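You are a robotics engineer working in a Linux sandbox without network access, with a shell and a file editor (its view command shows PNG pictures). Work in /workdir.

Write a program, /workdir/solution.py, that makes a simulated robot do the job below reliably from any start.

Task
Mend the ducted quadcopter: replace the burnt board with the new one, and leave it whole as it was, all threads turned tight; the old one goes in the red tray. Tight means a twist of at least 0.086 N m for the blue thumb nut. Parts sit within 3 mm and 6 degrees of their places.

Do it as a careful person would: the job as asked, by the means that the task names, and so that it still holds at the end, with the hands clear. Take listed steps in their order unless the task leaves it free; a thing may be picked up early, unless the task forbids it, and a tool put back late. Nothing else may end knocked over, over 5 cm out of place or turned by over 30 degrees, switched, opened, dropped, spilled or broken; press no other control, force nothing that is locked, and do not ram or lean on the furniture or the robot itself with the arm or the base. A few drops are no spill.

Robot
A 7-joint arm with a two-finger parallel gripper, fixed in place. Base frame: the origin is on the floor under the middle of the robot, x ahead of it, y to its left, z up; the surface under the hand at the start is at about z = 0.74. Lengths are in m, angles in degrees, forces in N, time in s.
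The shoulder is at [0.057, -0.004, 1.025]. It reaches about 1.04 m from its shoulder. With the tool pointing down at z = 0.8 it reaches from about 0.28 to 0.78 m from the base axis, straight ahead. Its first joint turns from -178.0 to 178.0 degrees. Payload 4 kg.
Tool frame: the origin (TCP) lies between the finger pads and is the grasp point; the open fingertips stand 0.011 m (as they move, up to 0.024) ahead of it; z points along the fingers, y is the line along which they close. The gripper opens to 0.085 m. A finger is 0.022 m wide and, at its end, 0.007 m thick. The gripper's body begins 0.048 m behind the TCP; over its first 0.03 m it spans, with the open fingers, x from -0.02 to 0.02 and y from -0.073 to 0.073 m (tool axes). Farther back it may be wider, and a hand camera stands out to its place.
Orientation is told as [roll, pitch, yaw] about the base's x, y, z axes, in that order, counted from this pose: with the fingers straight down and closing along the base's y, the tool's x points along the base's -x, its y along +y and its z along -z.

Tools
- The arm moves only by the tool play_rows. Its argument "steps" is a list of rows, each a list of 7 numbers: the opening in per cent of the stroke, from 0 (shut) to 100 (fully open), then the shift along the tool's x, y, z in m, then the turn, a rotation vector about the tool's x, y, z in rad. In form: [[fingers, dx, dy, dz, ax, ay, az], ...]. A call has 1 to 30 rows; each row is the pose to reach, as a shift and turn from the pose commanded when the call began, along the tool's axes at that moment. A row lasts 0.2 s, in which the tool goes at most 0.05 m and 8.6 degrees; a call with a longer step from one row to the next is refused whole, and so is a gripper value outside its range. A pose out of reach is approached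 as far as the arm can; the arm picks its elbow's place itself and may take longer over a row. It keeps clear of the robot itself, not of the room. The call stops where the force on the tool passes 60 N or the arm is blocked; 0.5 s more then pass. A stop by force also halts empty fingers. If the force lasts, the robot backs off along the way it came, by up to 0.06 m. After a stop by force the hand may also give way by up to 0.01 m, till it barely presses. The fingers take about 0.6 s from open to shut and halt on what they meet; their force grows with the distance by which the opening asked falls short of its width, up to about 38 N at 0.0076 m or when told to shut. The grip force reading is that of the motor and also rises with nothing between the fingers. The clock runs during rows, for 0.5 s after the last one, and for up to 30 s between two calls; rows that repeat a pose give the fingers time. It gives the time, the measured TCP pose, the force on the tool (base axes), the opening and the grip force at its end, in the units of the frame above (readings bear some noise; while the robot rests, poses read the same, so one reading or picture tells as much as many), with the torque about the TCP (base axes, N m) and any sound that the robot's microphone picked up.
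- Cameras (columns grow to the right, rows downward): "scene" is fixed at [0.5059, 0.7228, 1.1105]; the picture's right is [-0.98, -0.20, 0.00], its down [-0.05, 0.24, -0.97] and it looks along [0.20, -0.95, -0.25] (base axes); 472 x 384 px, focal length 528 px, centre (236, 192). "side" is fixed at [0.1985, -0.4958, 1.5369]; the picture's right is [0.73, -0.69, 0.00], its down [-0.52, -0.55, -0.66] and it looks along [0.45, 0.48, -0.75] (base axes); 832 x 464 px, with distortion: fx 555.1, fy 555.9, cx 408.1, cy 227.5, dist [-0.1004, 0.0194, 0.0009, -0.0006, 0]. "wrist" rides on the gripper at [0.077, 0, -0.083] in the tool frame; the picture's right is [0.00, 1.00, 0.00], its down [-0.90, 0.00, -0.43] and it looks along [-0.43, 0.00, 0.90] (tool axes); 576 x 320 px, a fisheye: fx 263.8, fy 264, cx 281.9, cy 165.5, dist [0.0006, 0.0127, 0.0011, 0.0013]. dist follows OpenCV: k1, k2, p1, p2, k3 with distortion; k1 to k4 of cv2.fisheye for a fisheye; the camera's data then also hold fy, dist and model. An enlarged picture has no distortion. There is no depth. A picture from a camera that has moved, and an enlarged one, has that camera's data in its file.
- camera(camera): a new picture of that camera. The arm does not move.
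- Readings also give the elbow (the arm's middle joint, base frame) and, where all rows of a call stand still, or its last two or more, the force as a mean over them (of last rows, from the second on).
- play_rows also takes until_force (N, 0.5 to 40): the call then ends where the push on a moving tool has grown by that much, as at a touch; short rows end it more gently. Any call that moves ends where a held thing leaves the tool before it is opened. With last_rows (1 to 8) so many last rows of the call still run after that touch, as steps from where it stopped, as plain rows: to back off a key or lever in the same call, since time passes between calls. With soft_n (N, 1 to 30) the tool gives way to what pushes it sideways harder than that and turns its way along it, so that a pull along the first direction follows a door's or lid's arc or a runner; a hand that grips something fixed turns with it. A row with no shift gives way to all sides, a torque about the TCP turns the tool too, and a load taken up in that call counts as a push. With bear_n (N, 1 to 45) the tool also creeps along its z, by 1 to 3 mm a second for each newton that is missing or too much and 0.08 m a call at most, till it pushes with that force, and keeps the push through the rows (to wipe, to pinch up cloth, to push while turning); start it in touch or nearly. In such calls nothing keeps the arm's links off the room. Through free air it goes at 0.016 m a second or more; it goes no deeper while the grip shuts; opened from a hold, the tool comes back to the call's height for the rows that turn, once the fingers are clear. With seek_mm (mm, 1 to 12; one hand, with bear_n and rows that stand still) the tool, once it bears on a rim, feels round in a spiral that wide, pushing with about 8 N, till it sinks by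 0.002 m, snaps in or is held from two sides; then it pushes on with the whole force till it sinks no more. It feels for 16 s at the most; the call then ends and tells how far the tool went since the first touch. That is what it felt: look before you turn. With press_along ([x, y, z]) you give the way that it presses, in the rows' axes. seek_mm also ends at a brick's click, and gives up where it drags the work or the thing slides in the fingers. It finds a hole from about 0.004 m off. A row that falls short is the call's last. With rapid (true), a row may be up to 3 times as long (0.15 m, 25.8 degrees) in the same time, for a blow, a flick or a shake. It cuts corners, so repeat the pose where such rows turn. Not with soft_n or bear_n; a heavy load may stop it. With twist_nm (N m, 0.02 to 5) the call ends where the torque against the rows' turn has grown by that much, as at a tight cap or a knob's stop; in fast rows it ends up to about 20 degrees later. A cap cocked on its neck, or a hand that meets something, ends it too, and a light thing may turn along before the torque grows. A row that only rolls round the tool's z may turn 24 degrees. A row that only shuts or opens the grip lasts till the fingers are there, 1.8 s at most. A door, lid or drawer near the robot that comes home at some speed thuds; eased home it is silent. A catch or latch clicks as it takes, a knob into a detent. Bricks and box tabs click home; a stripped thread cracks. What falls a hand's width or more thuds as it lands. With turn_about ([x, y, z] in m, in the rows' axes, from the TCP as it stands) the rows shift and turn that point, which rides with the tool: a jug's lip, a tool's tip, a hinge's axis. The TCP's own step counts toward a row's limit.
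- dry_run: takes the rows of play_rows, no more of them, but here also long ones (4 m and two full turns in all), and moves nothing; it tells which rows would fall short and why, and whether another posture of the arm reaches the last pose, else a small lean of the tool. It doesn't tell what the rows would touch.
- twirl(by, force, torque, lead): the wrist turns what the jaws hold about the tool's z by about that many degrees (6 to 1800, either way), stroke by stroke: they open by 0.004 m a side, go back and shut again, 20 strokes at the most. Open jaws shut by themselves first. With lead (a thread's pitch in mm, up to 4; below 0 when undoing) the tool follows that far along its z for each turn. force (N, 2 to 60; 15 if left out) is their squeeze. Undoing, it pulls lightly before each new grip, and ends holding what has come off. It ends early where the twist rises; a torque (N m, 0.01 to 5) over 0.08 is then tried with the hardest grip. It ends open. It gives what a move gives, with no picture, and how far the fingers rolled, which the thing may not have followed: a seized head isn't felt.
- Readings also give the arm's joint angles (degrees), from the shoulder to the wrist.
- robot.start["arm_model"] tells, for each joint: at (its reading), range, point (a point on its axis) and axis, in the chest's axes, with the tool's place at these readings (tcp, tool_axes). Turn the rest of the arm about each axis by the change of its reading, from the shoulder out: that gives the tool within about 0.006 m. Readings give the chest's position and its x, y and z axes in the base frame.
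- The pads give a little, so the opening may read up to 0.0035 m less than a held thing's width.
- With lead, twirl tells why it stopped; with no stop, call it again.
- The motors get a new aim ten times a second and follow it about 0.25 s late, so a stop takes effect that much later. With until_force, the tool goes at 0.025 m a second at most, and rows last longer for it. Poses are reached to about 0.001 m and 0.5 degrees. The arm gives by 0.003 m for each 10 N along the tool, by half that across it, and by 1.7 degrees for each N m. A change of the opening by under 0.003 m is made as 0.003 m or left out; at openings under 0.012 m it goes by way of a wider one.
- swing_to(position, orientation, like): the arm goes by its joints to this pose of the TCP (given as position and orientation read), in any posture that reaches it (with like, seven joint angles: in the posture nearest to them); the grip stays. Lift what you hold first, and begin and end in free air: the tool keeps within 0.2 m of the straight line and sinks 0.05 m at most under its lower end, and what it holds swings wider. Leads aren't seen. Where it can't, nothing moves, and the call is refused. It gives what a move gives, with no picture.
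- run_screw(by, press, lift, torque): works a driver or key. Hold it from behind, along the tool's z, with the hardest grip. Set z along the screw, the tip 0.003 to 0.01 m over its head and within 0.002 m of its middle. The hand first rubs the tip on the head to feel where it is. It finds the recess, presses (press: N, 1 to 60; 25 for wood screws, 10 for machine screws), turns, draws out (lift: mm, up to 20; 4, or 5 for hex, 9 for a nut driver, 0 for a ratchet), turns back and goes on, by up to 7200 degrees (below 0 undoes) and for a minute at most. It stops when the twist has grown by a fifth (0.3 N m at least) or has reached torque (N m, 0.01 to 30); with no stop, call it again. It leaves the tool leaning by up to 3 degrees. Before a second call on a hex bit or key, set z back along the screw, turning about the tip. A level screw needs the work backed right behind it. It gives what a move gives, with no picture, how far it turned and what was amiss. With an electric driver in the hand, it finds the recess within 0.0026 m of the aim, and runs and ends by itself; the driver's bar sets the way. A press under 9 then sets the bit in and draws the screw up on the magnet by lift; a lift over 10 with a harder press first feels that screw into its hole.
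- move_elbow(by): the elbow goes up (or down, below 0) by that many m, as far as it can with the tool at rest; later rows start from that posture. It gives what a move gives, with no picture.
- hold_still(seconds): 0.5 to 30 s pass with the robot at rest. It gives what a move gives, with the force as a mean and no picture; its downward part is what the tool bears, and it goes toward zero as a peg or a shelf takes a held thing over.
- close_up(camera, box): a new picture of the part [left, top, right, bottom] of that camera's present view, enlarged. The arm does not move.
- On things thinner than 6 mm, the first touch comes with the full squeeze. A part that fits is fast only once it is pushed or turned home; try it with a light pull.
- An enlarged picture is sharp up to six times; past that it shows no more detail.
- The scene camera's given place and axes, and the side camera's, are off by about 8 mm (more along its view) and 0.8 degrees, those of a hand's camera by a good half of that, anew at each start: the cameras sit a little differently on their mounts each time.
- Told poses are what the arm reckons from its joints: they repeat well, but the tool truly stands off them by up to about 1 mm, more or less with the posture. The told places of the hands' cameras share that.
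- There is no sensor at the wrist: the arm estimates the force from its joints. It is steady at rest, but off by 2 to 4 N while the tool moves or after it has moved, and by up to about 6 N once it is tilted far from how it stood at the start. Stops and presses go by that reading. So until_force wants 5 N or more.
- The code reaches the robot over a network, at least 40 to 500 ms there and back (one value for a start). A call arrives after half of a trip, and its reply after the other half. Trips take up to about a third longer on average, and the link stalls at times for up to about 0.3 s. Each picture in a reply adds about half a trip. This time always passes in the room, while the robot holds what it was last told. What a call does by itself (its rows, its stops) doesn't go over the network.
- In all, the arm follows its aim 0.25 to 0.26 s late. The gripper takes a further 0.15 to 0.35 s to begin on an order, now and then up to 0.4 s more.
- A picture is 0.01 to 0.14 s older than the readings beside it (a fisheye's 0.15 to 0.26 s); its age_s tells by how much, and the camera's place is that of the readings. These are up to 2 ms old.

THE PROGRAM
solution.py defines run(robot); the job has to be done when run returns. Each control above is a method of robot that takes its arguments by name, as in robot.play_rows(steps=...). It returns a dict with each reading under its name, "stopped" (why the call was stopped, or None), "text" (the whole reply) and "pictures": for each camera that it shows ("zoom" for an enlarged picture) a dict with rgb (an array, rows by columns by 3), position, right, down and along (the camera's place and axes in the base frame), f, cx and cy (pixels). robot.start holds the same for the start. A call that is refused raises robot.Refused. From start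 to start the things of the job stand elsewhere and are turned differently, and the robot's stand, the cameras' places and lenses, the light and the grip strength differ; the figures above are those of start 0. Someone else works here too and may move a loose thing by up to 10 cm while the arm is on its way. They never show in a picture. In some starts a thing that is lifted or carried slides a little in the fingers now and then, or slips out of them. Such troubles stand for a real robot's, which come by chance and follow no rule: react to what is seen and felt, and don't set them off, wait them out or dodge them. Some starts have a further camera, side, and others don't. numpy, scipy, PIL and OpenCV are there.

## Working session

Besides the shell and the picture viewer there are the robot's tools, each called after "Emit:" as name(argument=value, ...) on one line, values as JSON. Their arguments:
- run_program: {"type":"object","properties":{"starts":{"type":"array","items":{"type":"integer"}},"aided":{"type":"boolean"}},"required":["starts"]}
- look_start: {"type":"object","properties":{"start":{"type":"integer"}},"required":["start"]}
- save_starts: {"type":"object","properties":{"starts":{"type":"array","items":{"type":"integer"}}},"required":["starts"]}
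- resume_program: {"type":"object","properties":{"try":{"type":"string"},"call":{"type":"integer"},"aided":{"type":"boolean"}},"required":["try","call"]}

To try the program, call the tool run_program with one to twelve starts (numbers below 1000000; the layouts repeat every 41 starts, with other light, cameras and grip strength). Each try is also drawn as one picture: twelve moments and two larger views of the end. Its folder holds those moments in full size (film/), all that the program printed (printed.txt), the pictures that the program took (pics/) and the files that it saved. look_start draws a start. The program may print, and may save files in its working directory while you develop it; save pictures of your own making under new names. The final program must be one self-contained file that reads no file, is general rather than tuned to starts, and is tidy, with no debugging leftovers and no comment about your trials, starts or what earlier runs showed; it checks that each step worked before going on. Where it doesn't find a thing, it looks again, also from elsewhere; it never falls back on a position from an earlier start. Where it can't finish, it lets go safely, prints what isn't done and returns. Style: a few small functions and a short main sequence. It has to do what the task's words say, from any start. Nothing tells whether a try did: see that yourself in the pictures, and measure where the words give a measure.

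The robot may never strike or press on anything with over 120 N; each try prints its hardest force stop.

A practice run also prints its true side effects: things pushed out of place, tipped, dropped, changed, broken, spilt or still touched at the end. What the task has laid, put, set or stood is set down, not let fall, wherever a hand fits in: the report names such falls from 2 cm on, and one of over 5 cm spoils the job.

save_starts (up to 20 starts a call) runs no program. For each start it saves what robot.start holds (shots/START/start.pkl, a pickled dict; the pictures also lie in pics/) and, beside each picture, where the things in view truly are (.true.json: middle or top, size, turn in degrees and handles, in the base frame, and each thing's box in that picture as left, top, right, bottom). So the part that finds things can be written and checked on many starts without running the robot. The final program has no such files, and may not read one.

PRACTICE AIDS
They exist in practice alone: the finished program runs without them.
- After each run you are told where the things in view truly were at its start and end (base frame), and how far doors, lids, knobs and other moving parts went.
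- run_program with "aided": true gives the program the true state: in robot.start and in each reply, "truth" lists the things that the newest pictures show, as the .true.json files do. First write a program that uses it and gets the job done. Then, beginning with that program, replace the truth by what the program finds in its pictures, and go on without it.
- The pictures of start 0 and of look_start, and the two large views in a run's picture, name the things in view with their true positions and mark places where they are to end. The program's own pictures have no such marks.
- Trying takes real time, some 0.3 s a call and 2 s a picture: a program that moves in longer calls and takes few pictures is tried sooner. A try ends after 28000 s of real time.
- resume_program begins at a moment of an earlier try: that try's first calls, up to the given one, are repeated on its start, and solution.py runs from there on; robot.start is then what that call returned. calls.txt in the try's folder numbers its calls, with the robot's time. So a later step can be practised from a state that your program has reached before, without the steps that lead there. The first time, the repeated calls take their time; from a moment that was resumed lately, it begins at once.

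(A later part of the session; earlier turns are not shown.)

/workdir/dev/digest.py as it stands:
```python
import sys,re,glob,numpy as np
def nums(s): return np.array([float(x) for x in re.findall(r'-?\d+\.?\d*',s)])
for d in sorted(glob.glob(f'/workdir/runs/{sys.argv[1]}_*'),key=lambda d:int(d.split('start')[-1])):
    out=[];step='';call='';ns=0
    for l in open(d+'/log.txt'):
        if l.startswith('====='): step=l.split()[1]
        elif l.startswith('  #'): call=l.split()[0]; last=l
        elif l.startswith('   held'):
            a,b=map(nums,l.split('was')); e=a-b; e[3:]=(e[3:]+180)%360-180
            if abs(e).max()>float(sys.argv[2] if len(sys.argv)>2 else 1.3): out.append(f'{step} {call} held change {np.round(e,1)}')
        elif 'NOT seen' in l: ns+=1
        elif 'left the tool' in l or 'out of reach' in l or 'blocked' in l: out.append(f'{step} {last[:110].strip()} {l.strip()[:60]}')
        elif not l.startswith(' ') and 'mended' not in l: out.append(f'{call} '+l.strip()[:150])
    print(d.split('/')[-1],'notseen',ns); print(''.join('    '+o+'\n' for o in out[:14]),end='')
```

Emit:
run_program(starts=[5,7,8,10,11,13,14,15,16,18,19,27], aided=true)

```text
start 5: the program ran to its end; ended at 639 s after 154 calls; force stops 0; side effects: none; picture: runs/014_start5/film.png
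truly, at the start (base frame, m): new board middle [0.727, 0.192, 0.744], turned 152.0 degrees; orange canopy middle [0.663, -0.015, 0.802], turned -90.0 degrees; blue thumb nut middle [0.722, -0.015, 0.797], turned -90.0 degrees; red tray top [0.62, -0.265, 0.743], turned -90.0 degrees; red tray middle [0.62, -0.265, 0.752], turned -90.0 degrees
truly, at the end (base frame, m): new board middle [0.66, -0.015, 0.791], turned -90.0 degrees; orange canopy middle [0.663, -0.015, 0.802], turned -90.0 degrees; blue thumb nut middle [0.722, -0.015, 0.797], turned -78.0 degrees; burnt board middle [0.616, -0.268, 0.748], turned -90.0 degrees; red tray top [0.62, -0.265, 0.743], turned -90.0 degrees; antistatic pad middle [0.61, 0.205, 0.744], turned -90.0 degrees; red tray middle [0.62, -0.265, 0.752], turned -90.0 degrees
[#154] The quadcopter is mended.

start 7: the program ran to its end; ended at 723 s after 351 calls; force stops 0; side effects: none; picture: runs/014_start7/film.png
truly, at the start (base frame, m): new board middle [0.604, 0.156, 0.744], turned -174.0 degrees; orange canopy middle [0.613, 0.035, 0.802], turned -90.0 degrees; blue thumb nut middle [0.672, 0.035, 0.797], turned -90.0 degrees; red tray top [0.57, -0.215, 0.743], turned -90.0 degrees; red tray middle [0.57, -0.215, 0.752], turned -90.0 degrees
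truly, at the end (base frame, m): new board middle [0.611, 0.035, 0.791], turned -90.0 degrees; orange canopy middle [0.613, 0.036, 0.802], turned -90.0 degrees; blue thumb nut middle [0.471, 0.074, 0.748], turned -171.0 degrees; burnt board middle [0.567, -0.215, 0.748], turned -90.0 degrees; red tray top [0.57, -0.215, 0.743], turned -90.0 degrees; antistatic pad middle [0.56, 0.255, 0.744], turned -90.0 degrees; red tray middle [0.57, -0.215, 0.752], turned -90.0 degrees; leaflet middle [0.848, 0.048, 0.873], turned -98.0 degrees
truly, parts that move: quadcopter nose left motor turns from 0 (shut) to 360 (open) degrees: 0 at the start, 0 to 0 on the way, 0 at the end; quadcopter tail left motor turns from 0 (shut) to 360 (open) degrees: 0 at the start, 0 to 0 on the way, 0 at the end
[#170] tighten_nut: the part slipped out of the fingers
[#200] tighten_nut: the nut is nowhere to be seen
[#256] tighten_nut: the nut cannot be gripped
[#287] tighten_nut: the nut cannot be gripped
[#318] tighten_nut: the nut cannot be gripped
[#349] tighten_nut: the nut cannot be gripped
[#351] Stopped: too many mishaps. Not done: tighten_nut

start 8: the program ran to its end; ended at 730 s after 197 calls; force stops 0; side effects: none; picture: runs/014_start8/film.png
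truly, at the start (base frame, m): new board middle [0.675, 0.066, 0.744], turned 148.0 degrees; orange canopy middle [0.713, -0.065, 0.802], turned -90.0 degrees; blue thumb nut middle [0.772, -0.065, 0.797], turned -90.0 degrees; red tray top [0.67, -0.315, 0.743], turned -90.0 degrees; red tray middle [0.67, -0.315, 0.752], turned -90.0 degrees
truly, at the end (base frame, m): new board middle [0.71, -0.065, 0.791], turned -90.0 degrees; orange canopy middle [0.713, -0.065, 0.802], turned -90.0 degrees; blue thumb nut middle [0.772, -0.065, 0.797], turned -86.0 degrees; burnt board middle [0.667, -0.32, 0.748], turned -89.0 degrees; red tray top [0.67, -0.315, 0.743], turned -90.0 degrees; antistatic pad middle [0.66, 0.155, 0.744], turned -90.0 degrees; red tray middle [0.67, -0.315, 0.752], turned -90.0 degrees
[#17] get_bearings: the fingers did not meet the canopy
[#39] get_bearings: the fingers did not meet the canopy
[#197] The quadcopter is mended.

start 10: the program ran to its end; ended at 619 s after 156 calls; force stops 0; side effects: none; picture: runs/014_start10/film.png
truly, at the start (base frame, m): new board middle [0.576, 0.322, 0.744], turned 8.0 degrees; orange canopy middle [0.713, 0.085, 0.802], turned -90.0 degrees; blue thumb nut middle [0.772, 0.085, 0.797], turned -90.0 degrees; red tray top [0.67, -0.165, 0.743], turned -90.0 degrees; red tray middle [0.67, -0.165, 0.752], turned -90.0 degrees
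truly, at the end (base frame, m): new board middle [0.71, 0.085, 0.791], turned -90.0 degrees; orange canopy middle [0.713, 0.085, 0.802], turned -90.0 degrees; blue thumb nut middle [0.772, 0.085, 0.797], turned -103.0 degrees; burnt board middle [0.668, -0.165, 0.748], turned -90.0 degrees; red tray top [0.67, -0.165, 0.743], turned -90.0 degrees; red tray middle [0.67, -0.165, 0.752], turned -90.0 degrees; antistatic pad middle [0.66, 0.305, 0.744], turned -90.0 degrees
[#156] The quadcopter is mended.

start 11: the program ran to its end; ended at 672 s after 156 calls; force stops 0; side effects: none; picture: runs/014_start11/film.png
truly, at the start (base frame, m): new board middle [0.771, 0.08, 0.744], turned 130.0 degrees; orange canopy middle [0.663, -0.065, 0.802], turned -90.0 degrees; blue thumb nut middle [0.722, -0.065, 0.797], turned -90.0 degrees; red tray top [0.62, -0.315, 0.743], turned -90.0 degrees; red tray middle [0.62, -0.315, 0.752], turned -90.0 degrees
truly, at the end (base frame, m): new board middle [0.661, -0.065, 0.791], turned -90.0 degrees; orange canopy middle [0.663, -0.065, 0.802], turned -90.0 degrees; blue thumb nut middle [0.722, -0.065, 0.797], turned -89.0 degrees; burnt board middle [0.618, -0.315, 0.748], turned -90.0 degrees; red tray top [0.62, -0.315, 0.743], turned -90.0 degrees; antistatic pad middle [0.61, 0.155, 0.744], turned -90.0 degrees; red tray middle [0.62, -0.315, 0.752], turned -90.0 degrees
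[#156] The quadcopter is mended.

start 13: the program ran to its end; ended at 632 s after 153 calls; force stops 0; side effects: none; picture: runs/014_start13/film.png
truly, at the start (base frame, m): new board middle [0.459, 0.029, 0.744], turned 175.0 degrees; orange canopy middle [0.663, -0.065, 0.802], turned -90.0 degrees; blue thumb nut middle [0.722, -0.065, 0.797], turned -90.0 degrees; red tray top [0.62, -0.315, 0.743], turned -90.0 degrees; red tray middle [0.62, -0.315, 0.752], turned -90.0 degrees; antistatic pad middle [0.61, 0.155, 0.744], turned -90.0 degrees
truly, at the end (base frame, m): new board middle [0.66, -0.065, 0.791], turned -90.0 degrees; orange canopy middle [0.664, -0.065, 0.802], turned -90.0 degrees; blue thumb nut middle [0.722, -0.065, 0.797], turned -88.0 degrees; burnt board middle [0.617, -0.316, 0.748], turned -90.0 degrees; red tray top [0.62, -0.315, 0.743], turned -90.0 degrees; antistatic pad middle [0.61, 0.155, 0.744], turned -90.0 degrees; red tray middle [0.62, -0.315, 0.752], turned -90.0 degrees
[#153] The quadcopter is mended.

start 14: the program ran to its end; ended at 732 s after 209 calls; force stops 0; side effects: none; picture: runs/014_start14/film.png
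truly, at the start (base frame, m): new board middle [0.748, 0.243, 0.744], turned 121.0 degrees; orange canopy middle [0.663, 0.085, 0.802], turned -90.0 degrees; blue thumb nut middle [0.722, 0.085, 0.797], turned -90.0 degrees; red tray top [0.62, -0.165, 0.743], turned -90.0 degrees; red tray middle [0.62, -0.165, 0.752], turned -90.0 degrees
truly, at the end (base frame, m): new board middle [0.66, 0.086, 0.791], turned -90.0 degrees; orange canopy middle [0.663, 0.086, 0.802], turned -90.0 degrees; blue thumb nut middle [0.722, 0.085, 0.797], turned -101.0 degrees; burnt board middle [0.617, -0.164, 0.748], turned -90.0 degrees; red tray top [0.62, -0.165, 0.743], turned -90.0 degrees; red tray middle [0.62, -0.165, 0.752], turned -90.0 degrees; antistatic pad middle [0.61, 0.305, 0.744], turned -90.0 degrees
[#101] fit_new_board: the part slipped out of the fingers
[#170] tighten_nut: the nut does not go into its place
[#209] The quadcopter is mended.

start 15: the program ran to its end; ended at 613 s after 153 calls; force stops 0; side effects: none; picture: runs/014_start15/film.png
truly, at the start (base frame, m): new board middle [0.564, 0.119, 0.744], turned 89.0 degrees; orange canopy middle [0.663, -0.015, 0.802], turned -90.0 degrees; blue thumb nut middle [0.722, -0.015, 0.797], turned -90.0 degrees; red tray top [0.62, -0.265, 0.743], turned -90.0 degrees; red tray middle [0.62, -0.265, 0.752], turned -90.0 degrees; leaflet middle [0.861, -0.001, 0.873], turned -85.0 degrees
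truly, at the end (base frame, m): new board middle [0.66, -0.014, 0.791], turned -90.0 degrees; orange canopy middle [0.664, -0.014, 0.802], turned -90.0 degrees; blue thumb nut middle [0.722, -0.015, 0.797], turned -100.0 degrees; burnt board middle [0.617, -0.269, 0.748], turned -90.0 degrees; red tray top [0.62, -0.265, 0.743], turned -90.0 degrees; antistatic pad middle [0.61, 0.205, 0.744], turned -90.0 degrees; red tray middle [0.62, -0.265, 0.752], turned -90.0 degrees; leaflet middle [0.861, -0.001, 0.873], turned -85.0 degrees
[#153] The quadcopter is mended.

start 16: the program ran to its end; ended at 620 s after 156 calls; force stops 0; side effects: none; picture: runs/014_start16/film.png
truly, at the start (base frame, m): new board middle [0.685, -0.039, 0.744], turned 85.0 degrees; orange canopy middle [0.713, 0.085, 0.802], turned -90.0 degrees; blue thumb nut middle [0.772, 0.085, 0.797], turned -90.0 degrees; red tray top [0.67, -0.165, 0.743], turned -90.0 degrees
truly, at the end (base frame, m): new board middle [0.711, 0.085, 0.791], turned -90.0 degrees; orange canopy middle [0.713, 0.085, 0.802], turned -90.0 degrees; blue thumb nut middle [0.772, 0.085, 0.797], turned -102.0 degrees; burnt board middle [0.668, -0.165, 0.748], turned -90.0 degrees; red tray top [0.67, -0.165, 0.743], turned -90.0 degrees; red tray middle [0.67, -0.165, 0.752], turned -90.0 degrees; antistatic pad middle [0.66, 0.305, 0.744], turned -90.0 degrees
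[#156] The quadcopter is mended.

start 18: the program ran to its end; ended at 636 s after 178 calls; force stops 0; side effects: none; picture: runs/014_start18/film.png
truly, at the start (base frame, m): new board middle [0.717, 0.107, 0.751], turned -128.0 degrees; orange canopy middle [0.663, -0.065, 0.802], turned -90.0 degrees; blue thumb nut middle [0.722, -0.065, 0.797], turned -90.0 degrees; red tray top [0.62, -0.315, 0.743], turned -90.0 degrees; antistatic pad middle [0.675, 0.125, 0.744], turned -88.0 degrees
truly, at the end (base frame, m): new board middle [0.66, -0.065, 0.791], turned -90.0 degrees; orange canopy middle [0.663, -0.065, 0.802], turned -90.0 degrees; blue thumb nut middle [0.722, -0.065, 0.797], turned -14.0 degrees; burnt board middle [0.619, -0.316, 0.748], turned -90.0 degrees; red tray top [0.62, -0.315, 0.743], turned -90.0 degrees; antistatic pad middle [0.675, 0.125, 0.744], turned -88.0 degrees; red tray middle [0.62, -0.315, 0.752], turned -90.0 degrees
[#39] remove_nut: the part slipped out of the fingers
[#98] fit_new_board: the part slipped out of the fingers
[#178] The quadcopter is mended.

start 19: the program ran to its end; ended at 702 s after 225 calls; force stops 0; side effects: none; picture: runs/014_start19/film.png
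truly, at the start (base frame, m): new board middle [0.459, 0.153, 0.75], turned -37.0 degrees; orange canopy middle [0.613, 0.035, 0.802], turned -90.0 degrees; blue thumb nut middle [0.672, 0.035, 0.797], turned -90.0 degrees; red tray top [0.57, -0.215, 0.743], turned -90.0 degrees; red tray middle [0.57, -0.215, 0.752], turned -90.0 degrees
truly, at the end (base frame, m): new board middle [0.61, 0.035, 0.791], turned -90.0 degrees; orange canopy middle [0.613, 0.035, 0.802], turned -90.0 degrees; blue thumb nut middle [0.672, 0.035, 0.797], turned -152.0 degrees; burnt board middle [0.568, -0.215, 0.748], turned -90.0 degrees; red tray top [0.57, -0.215, 0.743], turned -90.0 degrees; antistatic pad middle [0.505, 0.17, 0.744], turned -52.0 degrees; red tray middle [0.57, -0.215, 0.752], turned -90.0 degrees; leaflet middle [0.856, -0.028, 0.873], turned -103.0 degrees
[#79] remove_old_board: the part slipped out of the fingers
[#114] remove_old_board: the burnt board does not go into the tray
[#225] The quadcopter is mended.

start 27: the program ran to its end; ended at 654 s after 174 calls; force stops 0; side effects: none; picture: runs/014_start27/film.png
truly, at the start (base frame, m): new board middle [0.796, 0.001, 0.744], turned -69.0 degrees; orange canopy middle [0.663, -0.065, 0.802], turned -90.0 degrees; blue thumb nut middle [0.722, -0.065, 0.797], turned -90.0 degrees; red tray top [0.62, -0.315, 0.743], turned -90.0 degrees; red tray middle [0.62, -0.315, 0.752], turned -90.0 degrees
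truly, at the end (base frame, m): new board middle [0.66, -0.065, 0.791], turned -90.0 degrees; orange canopy middle [0.664, -0.065, 0.802], turned -90.0 degrees; blue thumb nut middle [0.722, -0.065, 0.797], turned -82.0 degrees; burnt board middle [0.617, -0.314, 0.748], turned -90.0 degrees; red tray top [0.62, -0.315, 0.743], turned -90.0 degrees; antistatic pad middle [0.61, 0.155, 0.744], turned -90.0 degrees; red tray middle [0.62, -0.315, 0.752], turned -90.0 degrees
truly, parts that move: quadcopter tail left motor turns from 0 (shut) to 360 (open) degrees: 0 at the start, 0 to 0 on the way, 0 at the end; quadcopter nose left motor turns from 0 (shut) to 360 (open) degrees: 0 at the start, 0 to 0 on the way, 0 at the end
[#174] The quadcopter is mended.
```

```bash
cd /workdir; python3 dev/digest.py 014 | cut -c1-190; f() { grep -v "^    fit" | cut -c1-200; }; for s in 7 14 18 19; do echo "--- $s"; cat runs/014_start$s/log.txt | f | grep -B3 -A7 "slipped out" ; done
```

```text
014_start5 notseen 0
014_start7 notseen 50
    remove_nut #41 held change [-1.6 -0.   0.   0.   0.   0. ]
    fit_new_board #104 held change [-0.2  0.6 -3.6  0.4  5.   0.3]
    fit_new_board #108 held change [-1.4 -0.  -3.2  0.   9.  -0.2]
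    tighten_nut #170 t492 play_rows {'n': 8, 'g': 0} -> [-35.4    0.15  67.6    0.3    0.4    1.67] F[-1.7, 0.5, -0.5] w0.0 > stopped in row 5: the held thing left the tool; the comman
    #170 tighten_nut: the part slipped out of the fingers
    #197 tighten_nut: the nut is nowhere to be seen
    #255 tighten_nut: the nut cannot be gripped
    #286 tighten_nut: the nut cannot be gripped
    #317 tighten_nut: the nut cannot be gripped
    #348 tighten_nut: the nut cannot be gripped
    #351 Stopped: too many mishaps. Not done: tighten_nut
014_start8 notseen 2
    #17 get_bearings: the fingers did not meet the canopy
    #39 get_bearings: the fingers did not meet the canopy
014_start10 notseen 1
    tighten_nut #139 held change [ 1.5 -0.5  0.   0.   0.   0. ]
014_start11 notseen 1
014_start13 notseen 0
    remove_old_board #77 held change [ 0.2 -0.  -2.4 -0.  -0.2 -0. ]
014_start14 notseen 2
    remove_nut #41 held change [-1.9 -0.   0.   0.   0.   0. ]
    fit_new_board #99 t378 play_rows {'until_force': 7, 'n': 16, 'g': 0} -> [-163.82   68.65   32.38    0.3    -9.1   108.43] > stopped in row 8: the held thing left the tool; the comman
    #101 fit_new_board: the part slipped out of the fingers
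    tighten_nut #169 held change [-1.7 -0.2  0.   0.   0.   0. ]
    #169 tighten_nut: the nut does not go into its place
    tighten_nut #196 held change [-1.8 -0.2  0.   0.   0.   0. ]
014_start15 notseen 0
    fit_new_board #87 held change [-0.4  0.4  0.1 -0.   0.1 -1.7]
014_start16 notseen 1
014_start18 notseen 3
    remove_nut #39 t274 play_rows {'until_force': 7, 'n': 15, 'g': 0} -> [-161.03    0.13   42.19   -0.1     0.     -7.88] > stopped in row 6: the held thing left the tool; the comman
    #39 remove_nut: the part slipped out of the fingers
    remove_canopy #54 held change [ 0.5  0.4 -2.2  3.5 -1.   0.1]
    remove_canopy #59 held change [ 0.1  0.3 -2.7 -1.8 -2.4 -0.4]
    fit_new_board #98 t362 play_rows {'until_force': 7, 'n': 16, 'g': 0} -> [-174.04   68.55   66.49   -0.2    -8.9    46.92] > stopped in row 1: the held thing left the tool; the comman
    #98 fit_new_board: the part slipped out of the fingers
    fit_canopy #139 held change [ 1.1 -0.2 -2.8  0.6 -2.2 -0.3]
014_start19 notseen 8
    remove_nut #46 held change [-4.2 -0.6  0.   0.   0.   0. ]
    remove_old_board #79 t320 play_rows {'n': 9, 'g': 0} -> [  -8.87 -149.82   67.04    0.2    -0.1    -0.13] F[-1.8, -2.3, -1.0] > stopped in row 6: the held thing left the tool; the comman
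    #79 remove_old_board: the part slipped out of the fingers
    remove_old_board #96 held change [ 1.3  0.2 -1.8 -7.7 -0.8  0.4]
    #114 remove_old_board: the burnt board does not go into the tray
    remove_old_board #117 held change [  2.    0.1  -2.4 -10.8  -0.3  -0.1]
    remove_old_board #138 held change [ 0.2  0.  -1.7  0.  -0.5 -0.3]
014_start27 notseen 1
--- 7
  #169 t490 play_rows {'n': 3, 'g': 0} -> [-158.51   -1.87   67.8     0.2     0.      4.07] F[-0.2, 0.5, -1.4] w17.5 j7 -1
  #170 t492 play_rows {'n': 8, 'g': 0} -> [-35.4    0.15  67.6    0.3    0.4    1.67] F[-1.7, 0.5, -0.5] w0.0 j7 -2
      > stopped in row 5: the held thing left the tool; the commanded pose is now the measured one
tighten_nut: the part slipped out of the fingers
  #171 t494 play_rows {'n': 4, 'g': 8} -> [-35.8    0.15  67.7    0.3    0.4    1.67] F[-0.1, 0.2, -1.2] w8.2 j7 -2
  #172 t494 play_rows {'n': 1, 'g': 8} -> [-35.8    0.15  67.6    0.3    0.4    1.67] F[-0.2, 0.4, -1.2] w8.2 j7 -2
   grasp nut [ 0.    0.   27.96  0.    0.    0.  ] clear -15.2 reach 197.9 twist -2
  #173 t496 play_rows {'n': 4, 'g': 26} -> [-35.8    0.15  67.6    0.3    0.4    1.67] F[-0.2, 0.4, -1.1] w26.1 j7 -2
   nut NOT seen  {'centre': [0.472, 0.074, 0.748], 'yaw': 172.0, 'tilt': 90, 'foot_top_z': [0.737, 0.76]}
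  #176 t499 play_rows {'n': 7, 'g': 26} -> [-10.6   -0.81 254.     0.1  -14.9    3.17] F[-1.1, 0.6, -1.7] w26.1 j7 -1
   nut NOT seen  {'centre': [0.472, 0.074, 0.748], 'yaw': 172.0, 'tilt': 90, 'foot_top_z': [0.737, 0.76]}
--- 14
      > stopped in row 8: the held thing left the tool; the commanded pose is now the measured one
   held [  -0.35   -0.06  -24.85    0.09   -9.12 -179.97] was [  -0.35   -0.06  -24.85    0.09   -9.12 -179.97] NOT seen
  #101 t384 play_rows {'until_force': 7, 'n': 22, 'g': 0} -> [-164.92   72.84   -0.32    0.3    -9.1   108.33] F[0.4, 0.7, 0.8] w0.0 j7 84
fit_new_board: the part slipped out of the fingers
  #102 t386 play_rows {'n': 4, 'g': 8} -> [-164.92   72.84   -0.22    0.2    -9.1   108.33] F[0.4, 0.8, 1.0] w7.9 j7 84
  #103 t388 play_rows {'n': 3, 'g': 8} -> [-162.2    62.35   68.68    0.2    -9.1   108.33] F[0.9, 1.1, -1.0] w7.9 j7 86
   grasp new board [ 0.    0.   23.54  0.    0.    0.  ] clear 11.7 reach 250.1 twist -90
  #104 t393 play_rows {'n': 22, 'g': 8} -> [-165.33   74.74   68.28    0.     -1.1   -49.67] F[0.3, 0.5, -0.4] w7.9 j7 -54
  #105 t394 play_rows {'n': 3, 'g': 8} -> [-165.23   76.84   67.18   -0.1    -0.2   -71.97] F[-0.1, 1.8, 0.4] w7.9 j7 -72
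  #106 t396 play_rows {'n': 4, 'g': 48} -> [-165.23   76.24   66.98   -0.2    -0.3   -71.87] F[-0.4, 1.6, 0.5] w48.0 j7 -72
   new board NOT seen  {'centre': [0.498, 0.155, 0.744], 'yaw': -161.0, 'tilt': 0, 'foot_top_z': [0.74, 0.749]}
--- 18
  #38 t272 play_rows {'n': 2, 'g': 0} -> [-161.23    0.73   68.19   -0.1    -0.1    -7.48] F[-0.1, 0.6, 0.2] w16.8 j7 8
  #39 t274 play_rows {'until_force': 7, 'n': 15, 'g': 0} -> [-161.03    0.13   42.19   -0.1     0.     -7.88] F[-1.0, -1.0, 0.6] w0.0 j7 8
      > stopped in row 6: the held thing left the tool; the commanded pose is now the measured one
remove_nut: the part slipped out of the fingers
  #40 t276 play_rows {'n': 4, 'g': 8} -> [-161.23    0.13   42.39   -0.1     0.     -7.88] F[-0.5, -0.9, 0.6] w8.0 j7 8
  #41 t276 play_rows {'n': 1, 'g': 8} -> [-161.53    0.73   68.09   -0.1    -0.1    -7.88] F[-0.1, -0.4, -2.7] w8.0 j7 8
===== remove_canopy after call 41 cpu 3
   grasp canopy [ 0.    0.   24.96  0.    0.    0.  ] clear 6.0 reach 116.4 twist 6
  #42 t278 play_rows {'n': 6, 'g': 8} -> [ 0.67 -0.5  67.69 -0.    0.3   0.02] F[-4.0, -1.8, -1.2] w8.0 j7 11
  #43 t280 play_rows {'n': 4, 'g': 59} -> [ 0.57 -0.7  67.69 -0.    0.2   0.02] F[-3.5, -1.8, -1.1] w58.4 j7 11
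   canopy seen [659.5  -65.56 786.01   0.     0.     0.  ] {'centre': [0.663, -0.065, 0.802], 'yaw': -90.0, 'tilt': 0, 'foot_top_z': [0.787, 0.817]}
--
  #97 t361 play_rows {'n': 9, 'g': 0} -> [-174.04   68.65   67.69   -0.3    -9.     46.82] F[-1.0, 2.2, -1.6] w37.2 j7 53
  #98 t362 play_rows {'until_force': 7, 'n': 16, 'g': 0} -> [-174.04   68.55   66.49   -0.2    -8.9    46.92] F[-0.7, 2.1, -1.4] w0.0 j7 53
      > stopped in row 1: the held thing left the tool; the commanded pose is now the measured one
fit_new_board: the part slipped out of the fingers
  #99 t364 play_rows {'n': 4, 'g': 8} -> [-174.14   68.55   66.39   -0.2    -8.9    46.92] F[-0.8, 2.1, -1.4] w8.0 j7 53
  #100 t364 play_rows {'n': 1, 'g': 8} -> [-173.94   68.85   67.39   -0.2    -8.9    46.82] F[-0.8, 1.5, -2.2] w8.0 j7 53
   grasp new board [ 0.    0.   23.54  0.    0.    0.  ] clear 24.4 reach 285.5 twist -43
  #101 t368 play_rows {'n': 13, 'g': 8} -> [-171.53   71.45   68.69    0.1    -0.1   -42.98] F[-0.9, -3.0, -1.4] w8.0 j7 -30
  #102 t370 play_rows {'n': 4, 'g': 48} -> [-171.63   71.35   68.69    0.1    -0.1   -42.88] F[-0.8, -2.9, -1.3] w48.0 j7 -29
   new board NOT seen  {'centre': [0.48, 0.004, 0.744], 'yaw': -130.0, 'tilt': 0, 'foot_top_z': [0.74, 0.749]}
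   new board seen [480.08   3.24 740.28   0.     0.   -40.37] {'centre': [0.48, 0.004, 0.744], 'yaw': -130.0, 'tilt': 0, 'foot_top_z': [0.74, 0.749]}
--- 19
  #78 t318 play_rows {'n': 1, 'g': 0} -> [ 0.09  0.04 68.04  0.   -0.2   0.27] F[-2.9, -0.7, -1.3] w40.1 j7 -0
  #79 t320 play_rows {'n': 9, 'g': 0} -> [  -8.87 -149.82   67.04    0.2    -0.1    -0.13] F[-1.8, -2.3, -1.0] w0.0 j7 15
      > stopped in row 6: the held thing left the tool; the commanded pose is now the measured one
remove_old_board: the part slipped out of the fingers
  #80 t321 play_rows {'n': 4, 'g': 8} -> [  -8.77 -149.62   67.04    0.2    -0.1    -0.13] F[-1.8, -2.2, -1.0] w8.0 j7 15
  #81 t322 play_rows {'n': 1, 'g': 8} -> [  -8.87 -149.72   68.14    0.2    -0.1    -0.13] F[-2.3, -2.1, -1.0] w8.0 j7 15
   grasp burnt board [ 0.    0.   23.54  0.    0.   90.  ] clear 29.6 reach 164.4 twist 102
  #82 t325 play_rows {'n': 13, 'g': 8} -> [ -10.07 -150.41   67.54   -0.1    -0.1    90.37] F[-2.6, -2.4, -1.4] w8.0 j7 91
  #83 t327 play_rows {'n': 4, 'g': 48} -> [ -10.07 -150.61   67.64   -0.1    -0.1    90.37] F[-2.3, -2.5, -1.4] w48.1 j7 91
   burnt board NOT seen  {'centre': [0.603, -0.07, 0.744], 'yaw': -91.0, 'tilt': 0, 'foot_top_z': [0.74, 0.749]}
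   burnt board seen [602.29 -69.59 739.55   0.     0.    -0.24] {'centre': [0.603, -0.07, 0.744], 'yaw': -91.0, 'tilt': 0, 'foot_top_z': [0.74, 0.749]}
```

```bash
cd /workdir; f() { grep -v "^    fit" | cut -c1-190; }; echo --- 8; sed -n 1,200p runs/014_start8/log.txt | cut -c1-170 | grep -B14 -m1 "did not meet"; grep "mount change" runs/014_start8/log.txt; echo --- 18;  sed -n '/===== tighten/,$p' runs/014_start18/log.txt | f | grep -v "play_rows" ; echo --- 19;  sed -n '/===== tighten/,$p' runs/014_start19/log.txt | f | grep -v play_rows
```

```text
--- 8
    fit v7 n160 q0.45 [0.42] res0.129 at [-0.96 12.05 -2.29  0.04  0.1   4.46] moved [ 0.17  0.05 -2.29  0.04  0.1   0.46]
  #8 t20 play_rows {'n': 22, 'g': 85} -> [  0.09  15.35  77.32   0.3   -0.1  -80.37] F[0.2, 1.9, 1.0] w85.2 j7 -76
    fit v9 n160 q0.94 [0.94] res0.028 at [-3.12 -3.13 -2.74 -0.45 -0.25 -0.19] moved [-0.17  0.9  -2.74 -0.45 -0.25 -0.19]
    fit v9 n160 q0.42 [0.42] res0.079 at [-7.68 -7.47 -3.12 -0.43 -0.19  4.38] moved [-0.73  0.66 -3.12 -0.43 -0.19  0.38]
  #10 t24 play_rows {'n': 11, 'g': 85} -> [-59.85   0.18  77.92  -0.1   -0.3    0.03] F[0.2, 0.4, 0.7] w85.2 j7 -3
    fit v11 n160 q0.90 [0.9] res0.021 at [ 0.31  2.54 -2.63 -0.05 -0.53 -0.03] moved [-0.66 -0.47 -2.63 -0.05 -0.53 -0.03]
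    fit v11 n160 q0.36 [0.36] res0.078 at [ 2.12 -0.43  0.56  4.41 -0.44 -2.43] moved [-1.82 -1.54  0.56  4.41 -0.44 -0.43]
  #12 t26 play_rows {'n': 2, 'g': 85} -> [-10.94   0.02  77.62   0.2    0.6   -0.07] F[0.6, -0.4, 0.5] w85.2 j7 -2
    fit v13 n160 q0.93 [0.93] res0.024 at [-0.94  3.51 -3.29  0.05 -0.35 -0.03] moved [-0.9   0.51 -3.29  0.05 -0.35 -0.03]
    fit v13 n160 q0.36 [0.36] res0.194 at [ 2.2   6.47  0.69  0.17  2.98 -2.9 ] moved [ 0.3  -0.53  0.69  0.17  2.98  0.1 ]
  #14 t29 play_rows {'n': 4, 'g': 12} -> [-5.   -2.12 76.29  0.2   0.4  -0.36] F[1.1, -0.2, 0.7] w12.4 j7 -2
  #15 t30 play_rows {'n': 1, 'g': 12} -> [-0.21 -0.38 74.09 -0.3   0.2   0.14] F[1.4, -0.1, 1.5] w12.4 j7 -1
  #16 t35 play_rows {'until_force': 7, 'n': 22, 'g': 12} -> [ 0.08  0.22 41.59 -0.1  -0.2   0.14] F[0.3, 0.8, 0.8] w12.4 j7 -2
  #17 t37 play_rows {'until_force': 7, 'n': 5, 'g': 12} -> [ 0.68  0.23 37.29  0.3  -0.1   0.14] F[-0.8, 0.5, 5.2] w12.4 j7 -2
get_bearings: the fingers did not meet the canopy
   mount change [ 0.11 -7.52 14.57  0.   -0.   -0.01] drone [710.18 -65.38 786.89   0.     0.    -0.28]
--- 18
===== tighten_nut after call 147 cpu 8
   grasp nut [ 0.    0.   27.96  0.    0.    0.  ] clear 29.7 reach 270.7 twist -0
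   nut NOT seen  {'centre': [0.531, -0.07, 0.747], 'yaw': -28.0, 'tilt': 0, 'foot_top_z': [0.74, 0.754]}
   nut seen [530.34 -70.89 739.02   0.     0.    -7.55] {'centre': [0.531, -0.07, 0.747], 'yaw': -28.0, 'tilt': 0, 'foot_top_z': [0.74, 0.754]}
   grasp nut [ 0.    0.   27.96  0.    0.    0.  ] clear 10.1 reach 239.6 twist 0
   nut seen [530.55 -70.98 739.02   0.     0.    -7.55] {'centre': [0.531, -0.07, 0.747], 'yaw': -28.0, 'tilt': 0, 'foot_top_z': [0.74, 0.754]}
   nut seen [530.48 -70.91 739.02   0.     0.    -7.55] {'centre': [0.531, -0.07, 0.747], 'yaw': -28.0, 'tilt': 0, 'foot_top_z': [0.74, 0.754]}
   held [  0.02  -0.1  -27.68   0.     0.    -0.05] was [ -0.87   0.28 -27.68   0.     0.    -0.05] 
   held [ -0.02  -0.11 -27.68   0.     0.    -0.05] was [  0.02  -0.1  -27.68   0.     0.    -0.05] 
  #170 t514 twirl {'by': 1440, 'lead': 0.8, 'force': 25, 'torque': 0.12} -> [  62.6    -0.02   34.16    0.     -0.5  -179.36] F[-2.7, -0.9, -1.3] w25.6 j7 -159
      > fingers rolled: 900.0
      > strokes: 6
  #171 t586 twirl {'by': 1440, 'lead': 0.8, 'force': 25, 'torque': 0.12} -> [  62.4    -0.22   33.66   -0.4    -0.2  -179.76] F[-3.8, -0.8, -1.1] w25.6 j7 -160
      > fingers rolled: 900.0
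      > strokes: 6
  #172 t626 twirl {'by': 1440, 'lead': 0.8, 'force': 25, 'torque': 0.12} -> [  62.1    -0.22   32.46   -0.2     0.   -126.26] F[-0.1, -2.2, 0.5] w25.6 j7 -110
      > fingers rolled: 328.0
      > strokes: 4
      > stopped: the twist at the wrist rose to the torque asked for
   nut seen [720.95 -65.14 788.21   0.     0.     0.01] {'centre': [0.722, -0.065, 0.797], 'yaw': -14.0, 'tilt': 0, 'foot_top_z': [0.79, 0.804]}
The quadcopter is mended.
--- 19
===== tighten_nut after call 185 cpu 10
   grasp nut [ 0.    0.   27.96  0.    0.    0.  ] clear 32.7 reach 320.2 twist 0
   nut seen [453.83  33.83 739.76   0.     0.     4.3 ] {'centre': [0.454, 0.034, 0.747], 'yaw': -108.0, 'tilt': 0, 'foot_top_z': [0.74, 0.754]}
   nut NOT seen  {'centre': [0.456, 0.088, 0.747], 'yaw': -106.0, 'tilt': 0, 'foot_top_z': [0.74, 0.754]}
   grasp nut [ 0.    0.   27.96  0.    0.    0.  ] clear 32.5 reach 316.3 twist 0
   nut NOT seen  {'centre': [0.456, 0.088, 0.747], 'yaw': -106.0, 'tilt': 0, 'foot_top_z': [0.74, 0.754]}
   nut seen [454.71  88.1  738.82   0.     0.    10.93] {'centre': [0.456, 0.088, 0.747], 'yaw': -106.0, 'tilt': 0, 'foot_top_z': [0.74, 0.754]}
   grasp nut [ 0.    0.   27.96  0.    0.    0.  ] clear 31.2 reach 307.6 twist -0
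   nut seen [455.14  88.03 738.82   0.     0.    10.93] {'centre': [0.456, 0.088, 0.747], 'yaw': -106.0, 'tilt': 0, 'foot_top_z': [0.74, 0.754]}
   nut seen [455.56  88.12 738.82   0.     0.    10.93] {'centre': [0.456, 0.088, 0.747], 'yaw': -106.0, 'tilt': 0, 'foot_top_z': [0.74, 0.754]}
   held [ -0.21  -0.23 -28.28   0.3   -0.1    0.13] was [  0.49   0.61 -28.28   0.3   -0.1    0.13] 
   held [ -1.11  -0.3  -28.29   0.3   -0.1    0.13] was [ -0.21  -0.23 -28.28   0.3   -0.1    0.13] 
  #217 t574 twirl {'by': 1440, 'lead': 0.8, 'force': 25, 'torque': 0.12} -> [ 62.01   0.44  32.4    0.2    0.   178.97] F[-1.6, -1.5, 0.2] w25.6 j7 -162
      > fingers rolled: 900.0
      > strokes: 6
  #218 t646 twirl {'by': 1440, 'lead': 0.8, 'force': 25, 'torque': 0.12} -> [ 61.41   0.14  31.    -0.4   -0.4  178.97] F[-0.8, -3.5, -1.4] w25.6 j7 -162
      > fingers rolled: 900.0
      > strokes: 6
  #219 t694 twirl {'by': 1440, 'lead': 0.8, 'force': 25, 'torque': 0.12} -> [ 62.11  -0.06  30.5   -0.2    0.5  -39.63] F[-2.7, -0.5, -1.5] w25.6 j7 -38
      > fingers rolled: 373.0
      > strokes: 5
      > stopped: the twist at the wrist rose to the torque asked for
   nut seen [671.47  34.52 789.46   0.     0.     1.08] {'centre': [0.672, 0.035, 0.797], 'yaw': -152.0, 'tilt': 0, 'foot_top_z': [0.79, 0.804]}
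The quadcopter is mended.
```

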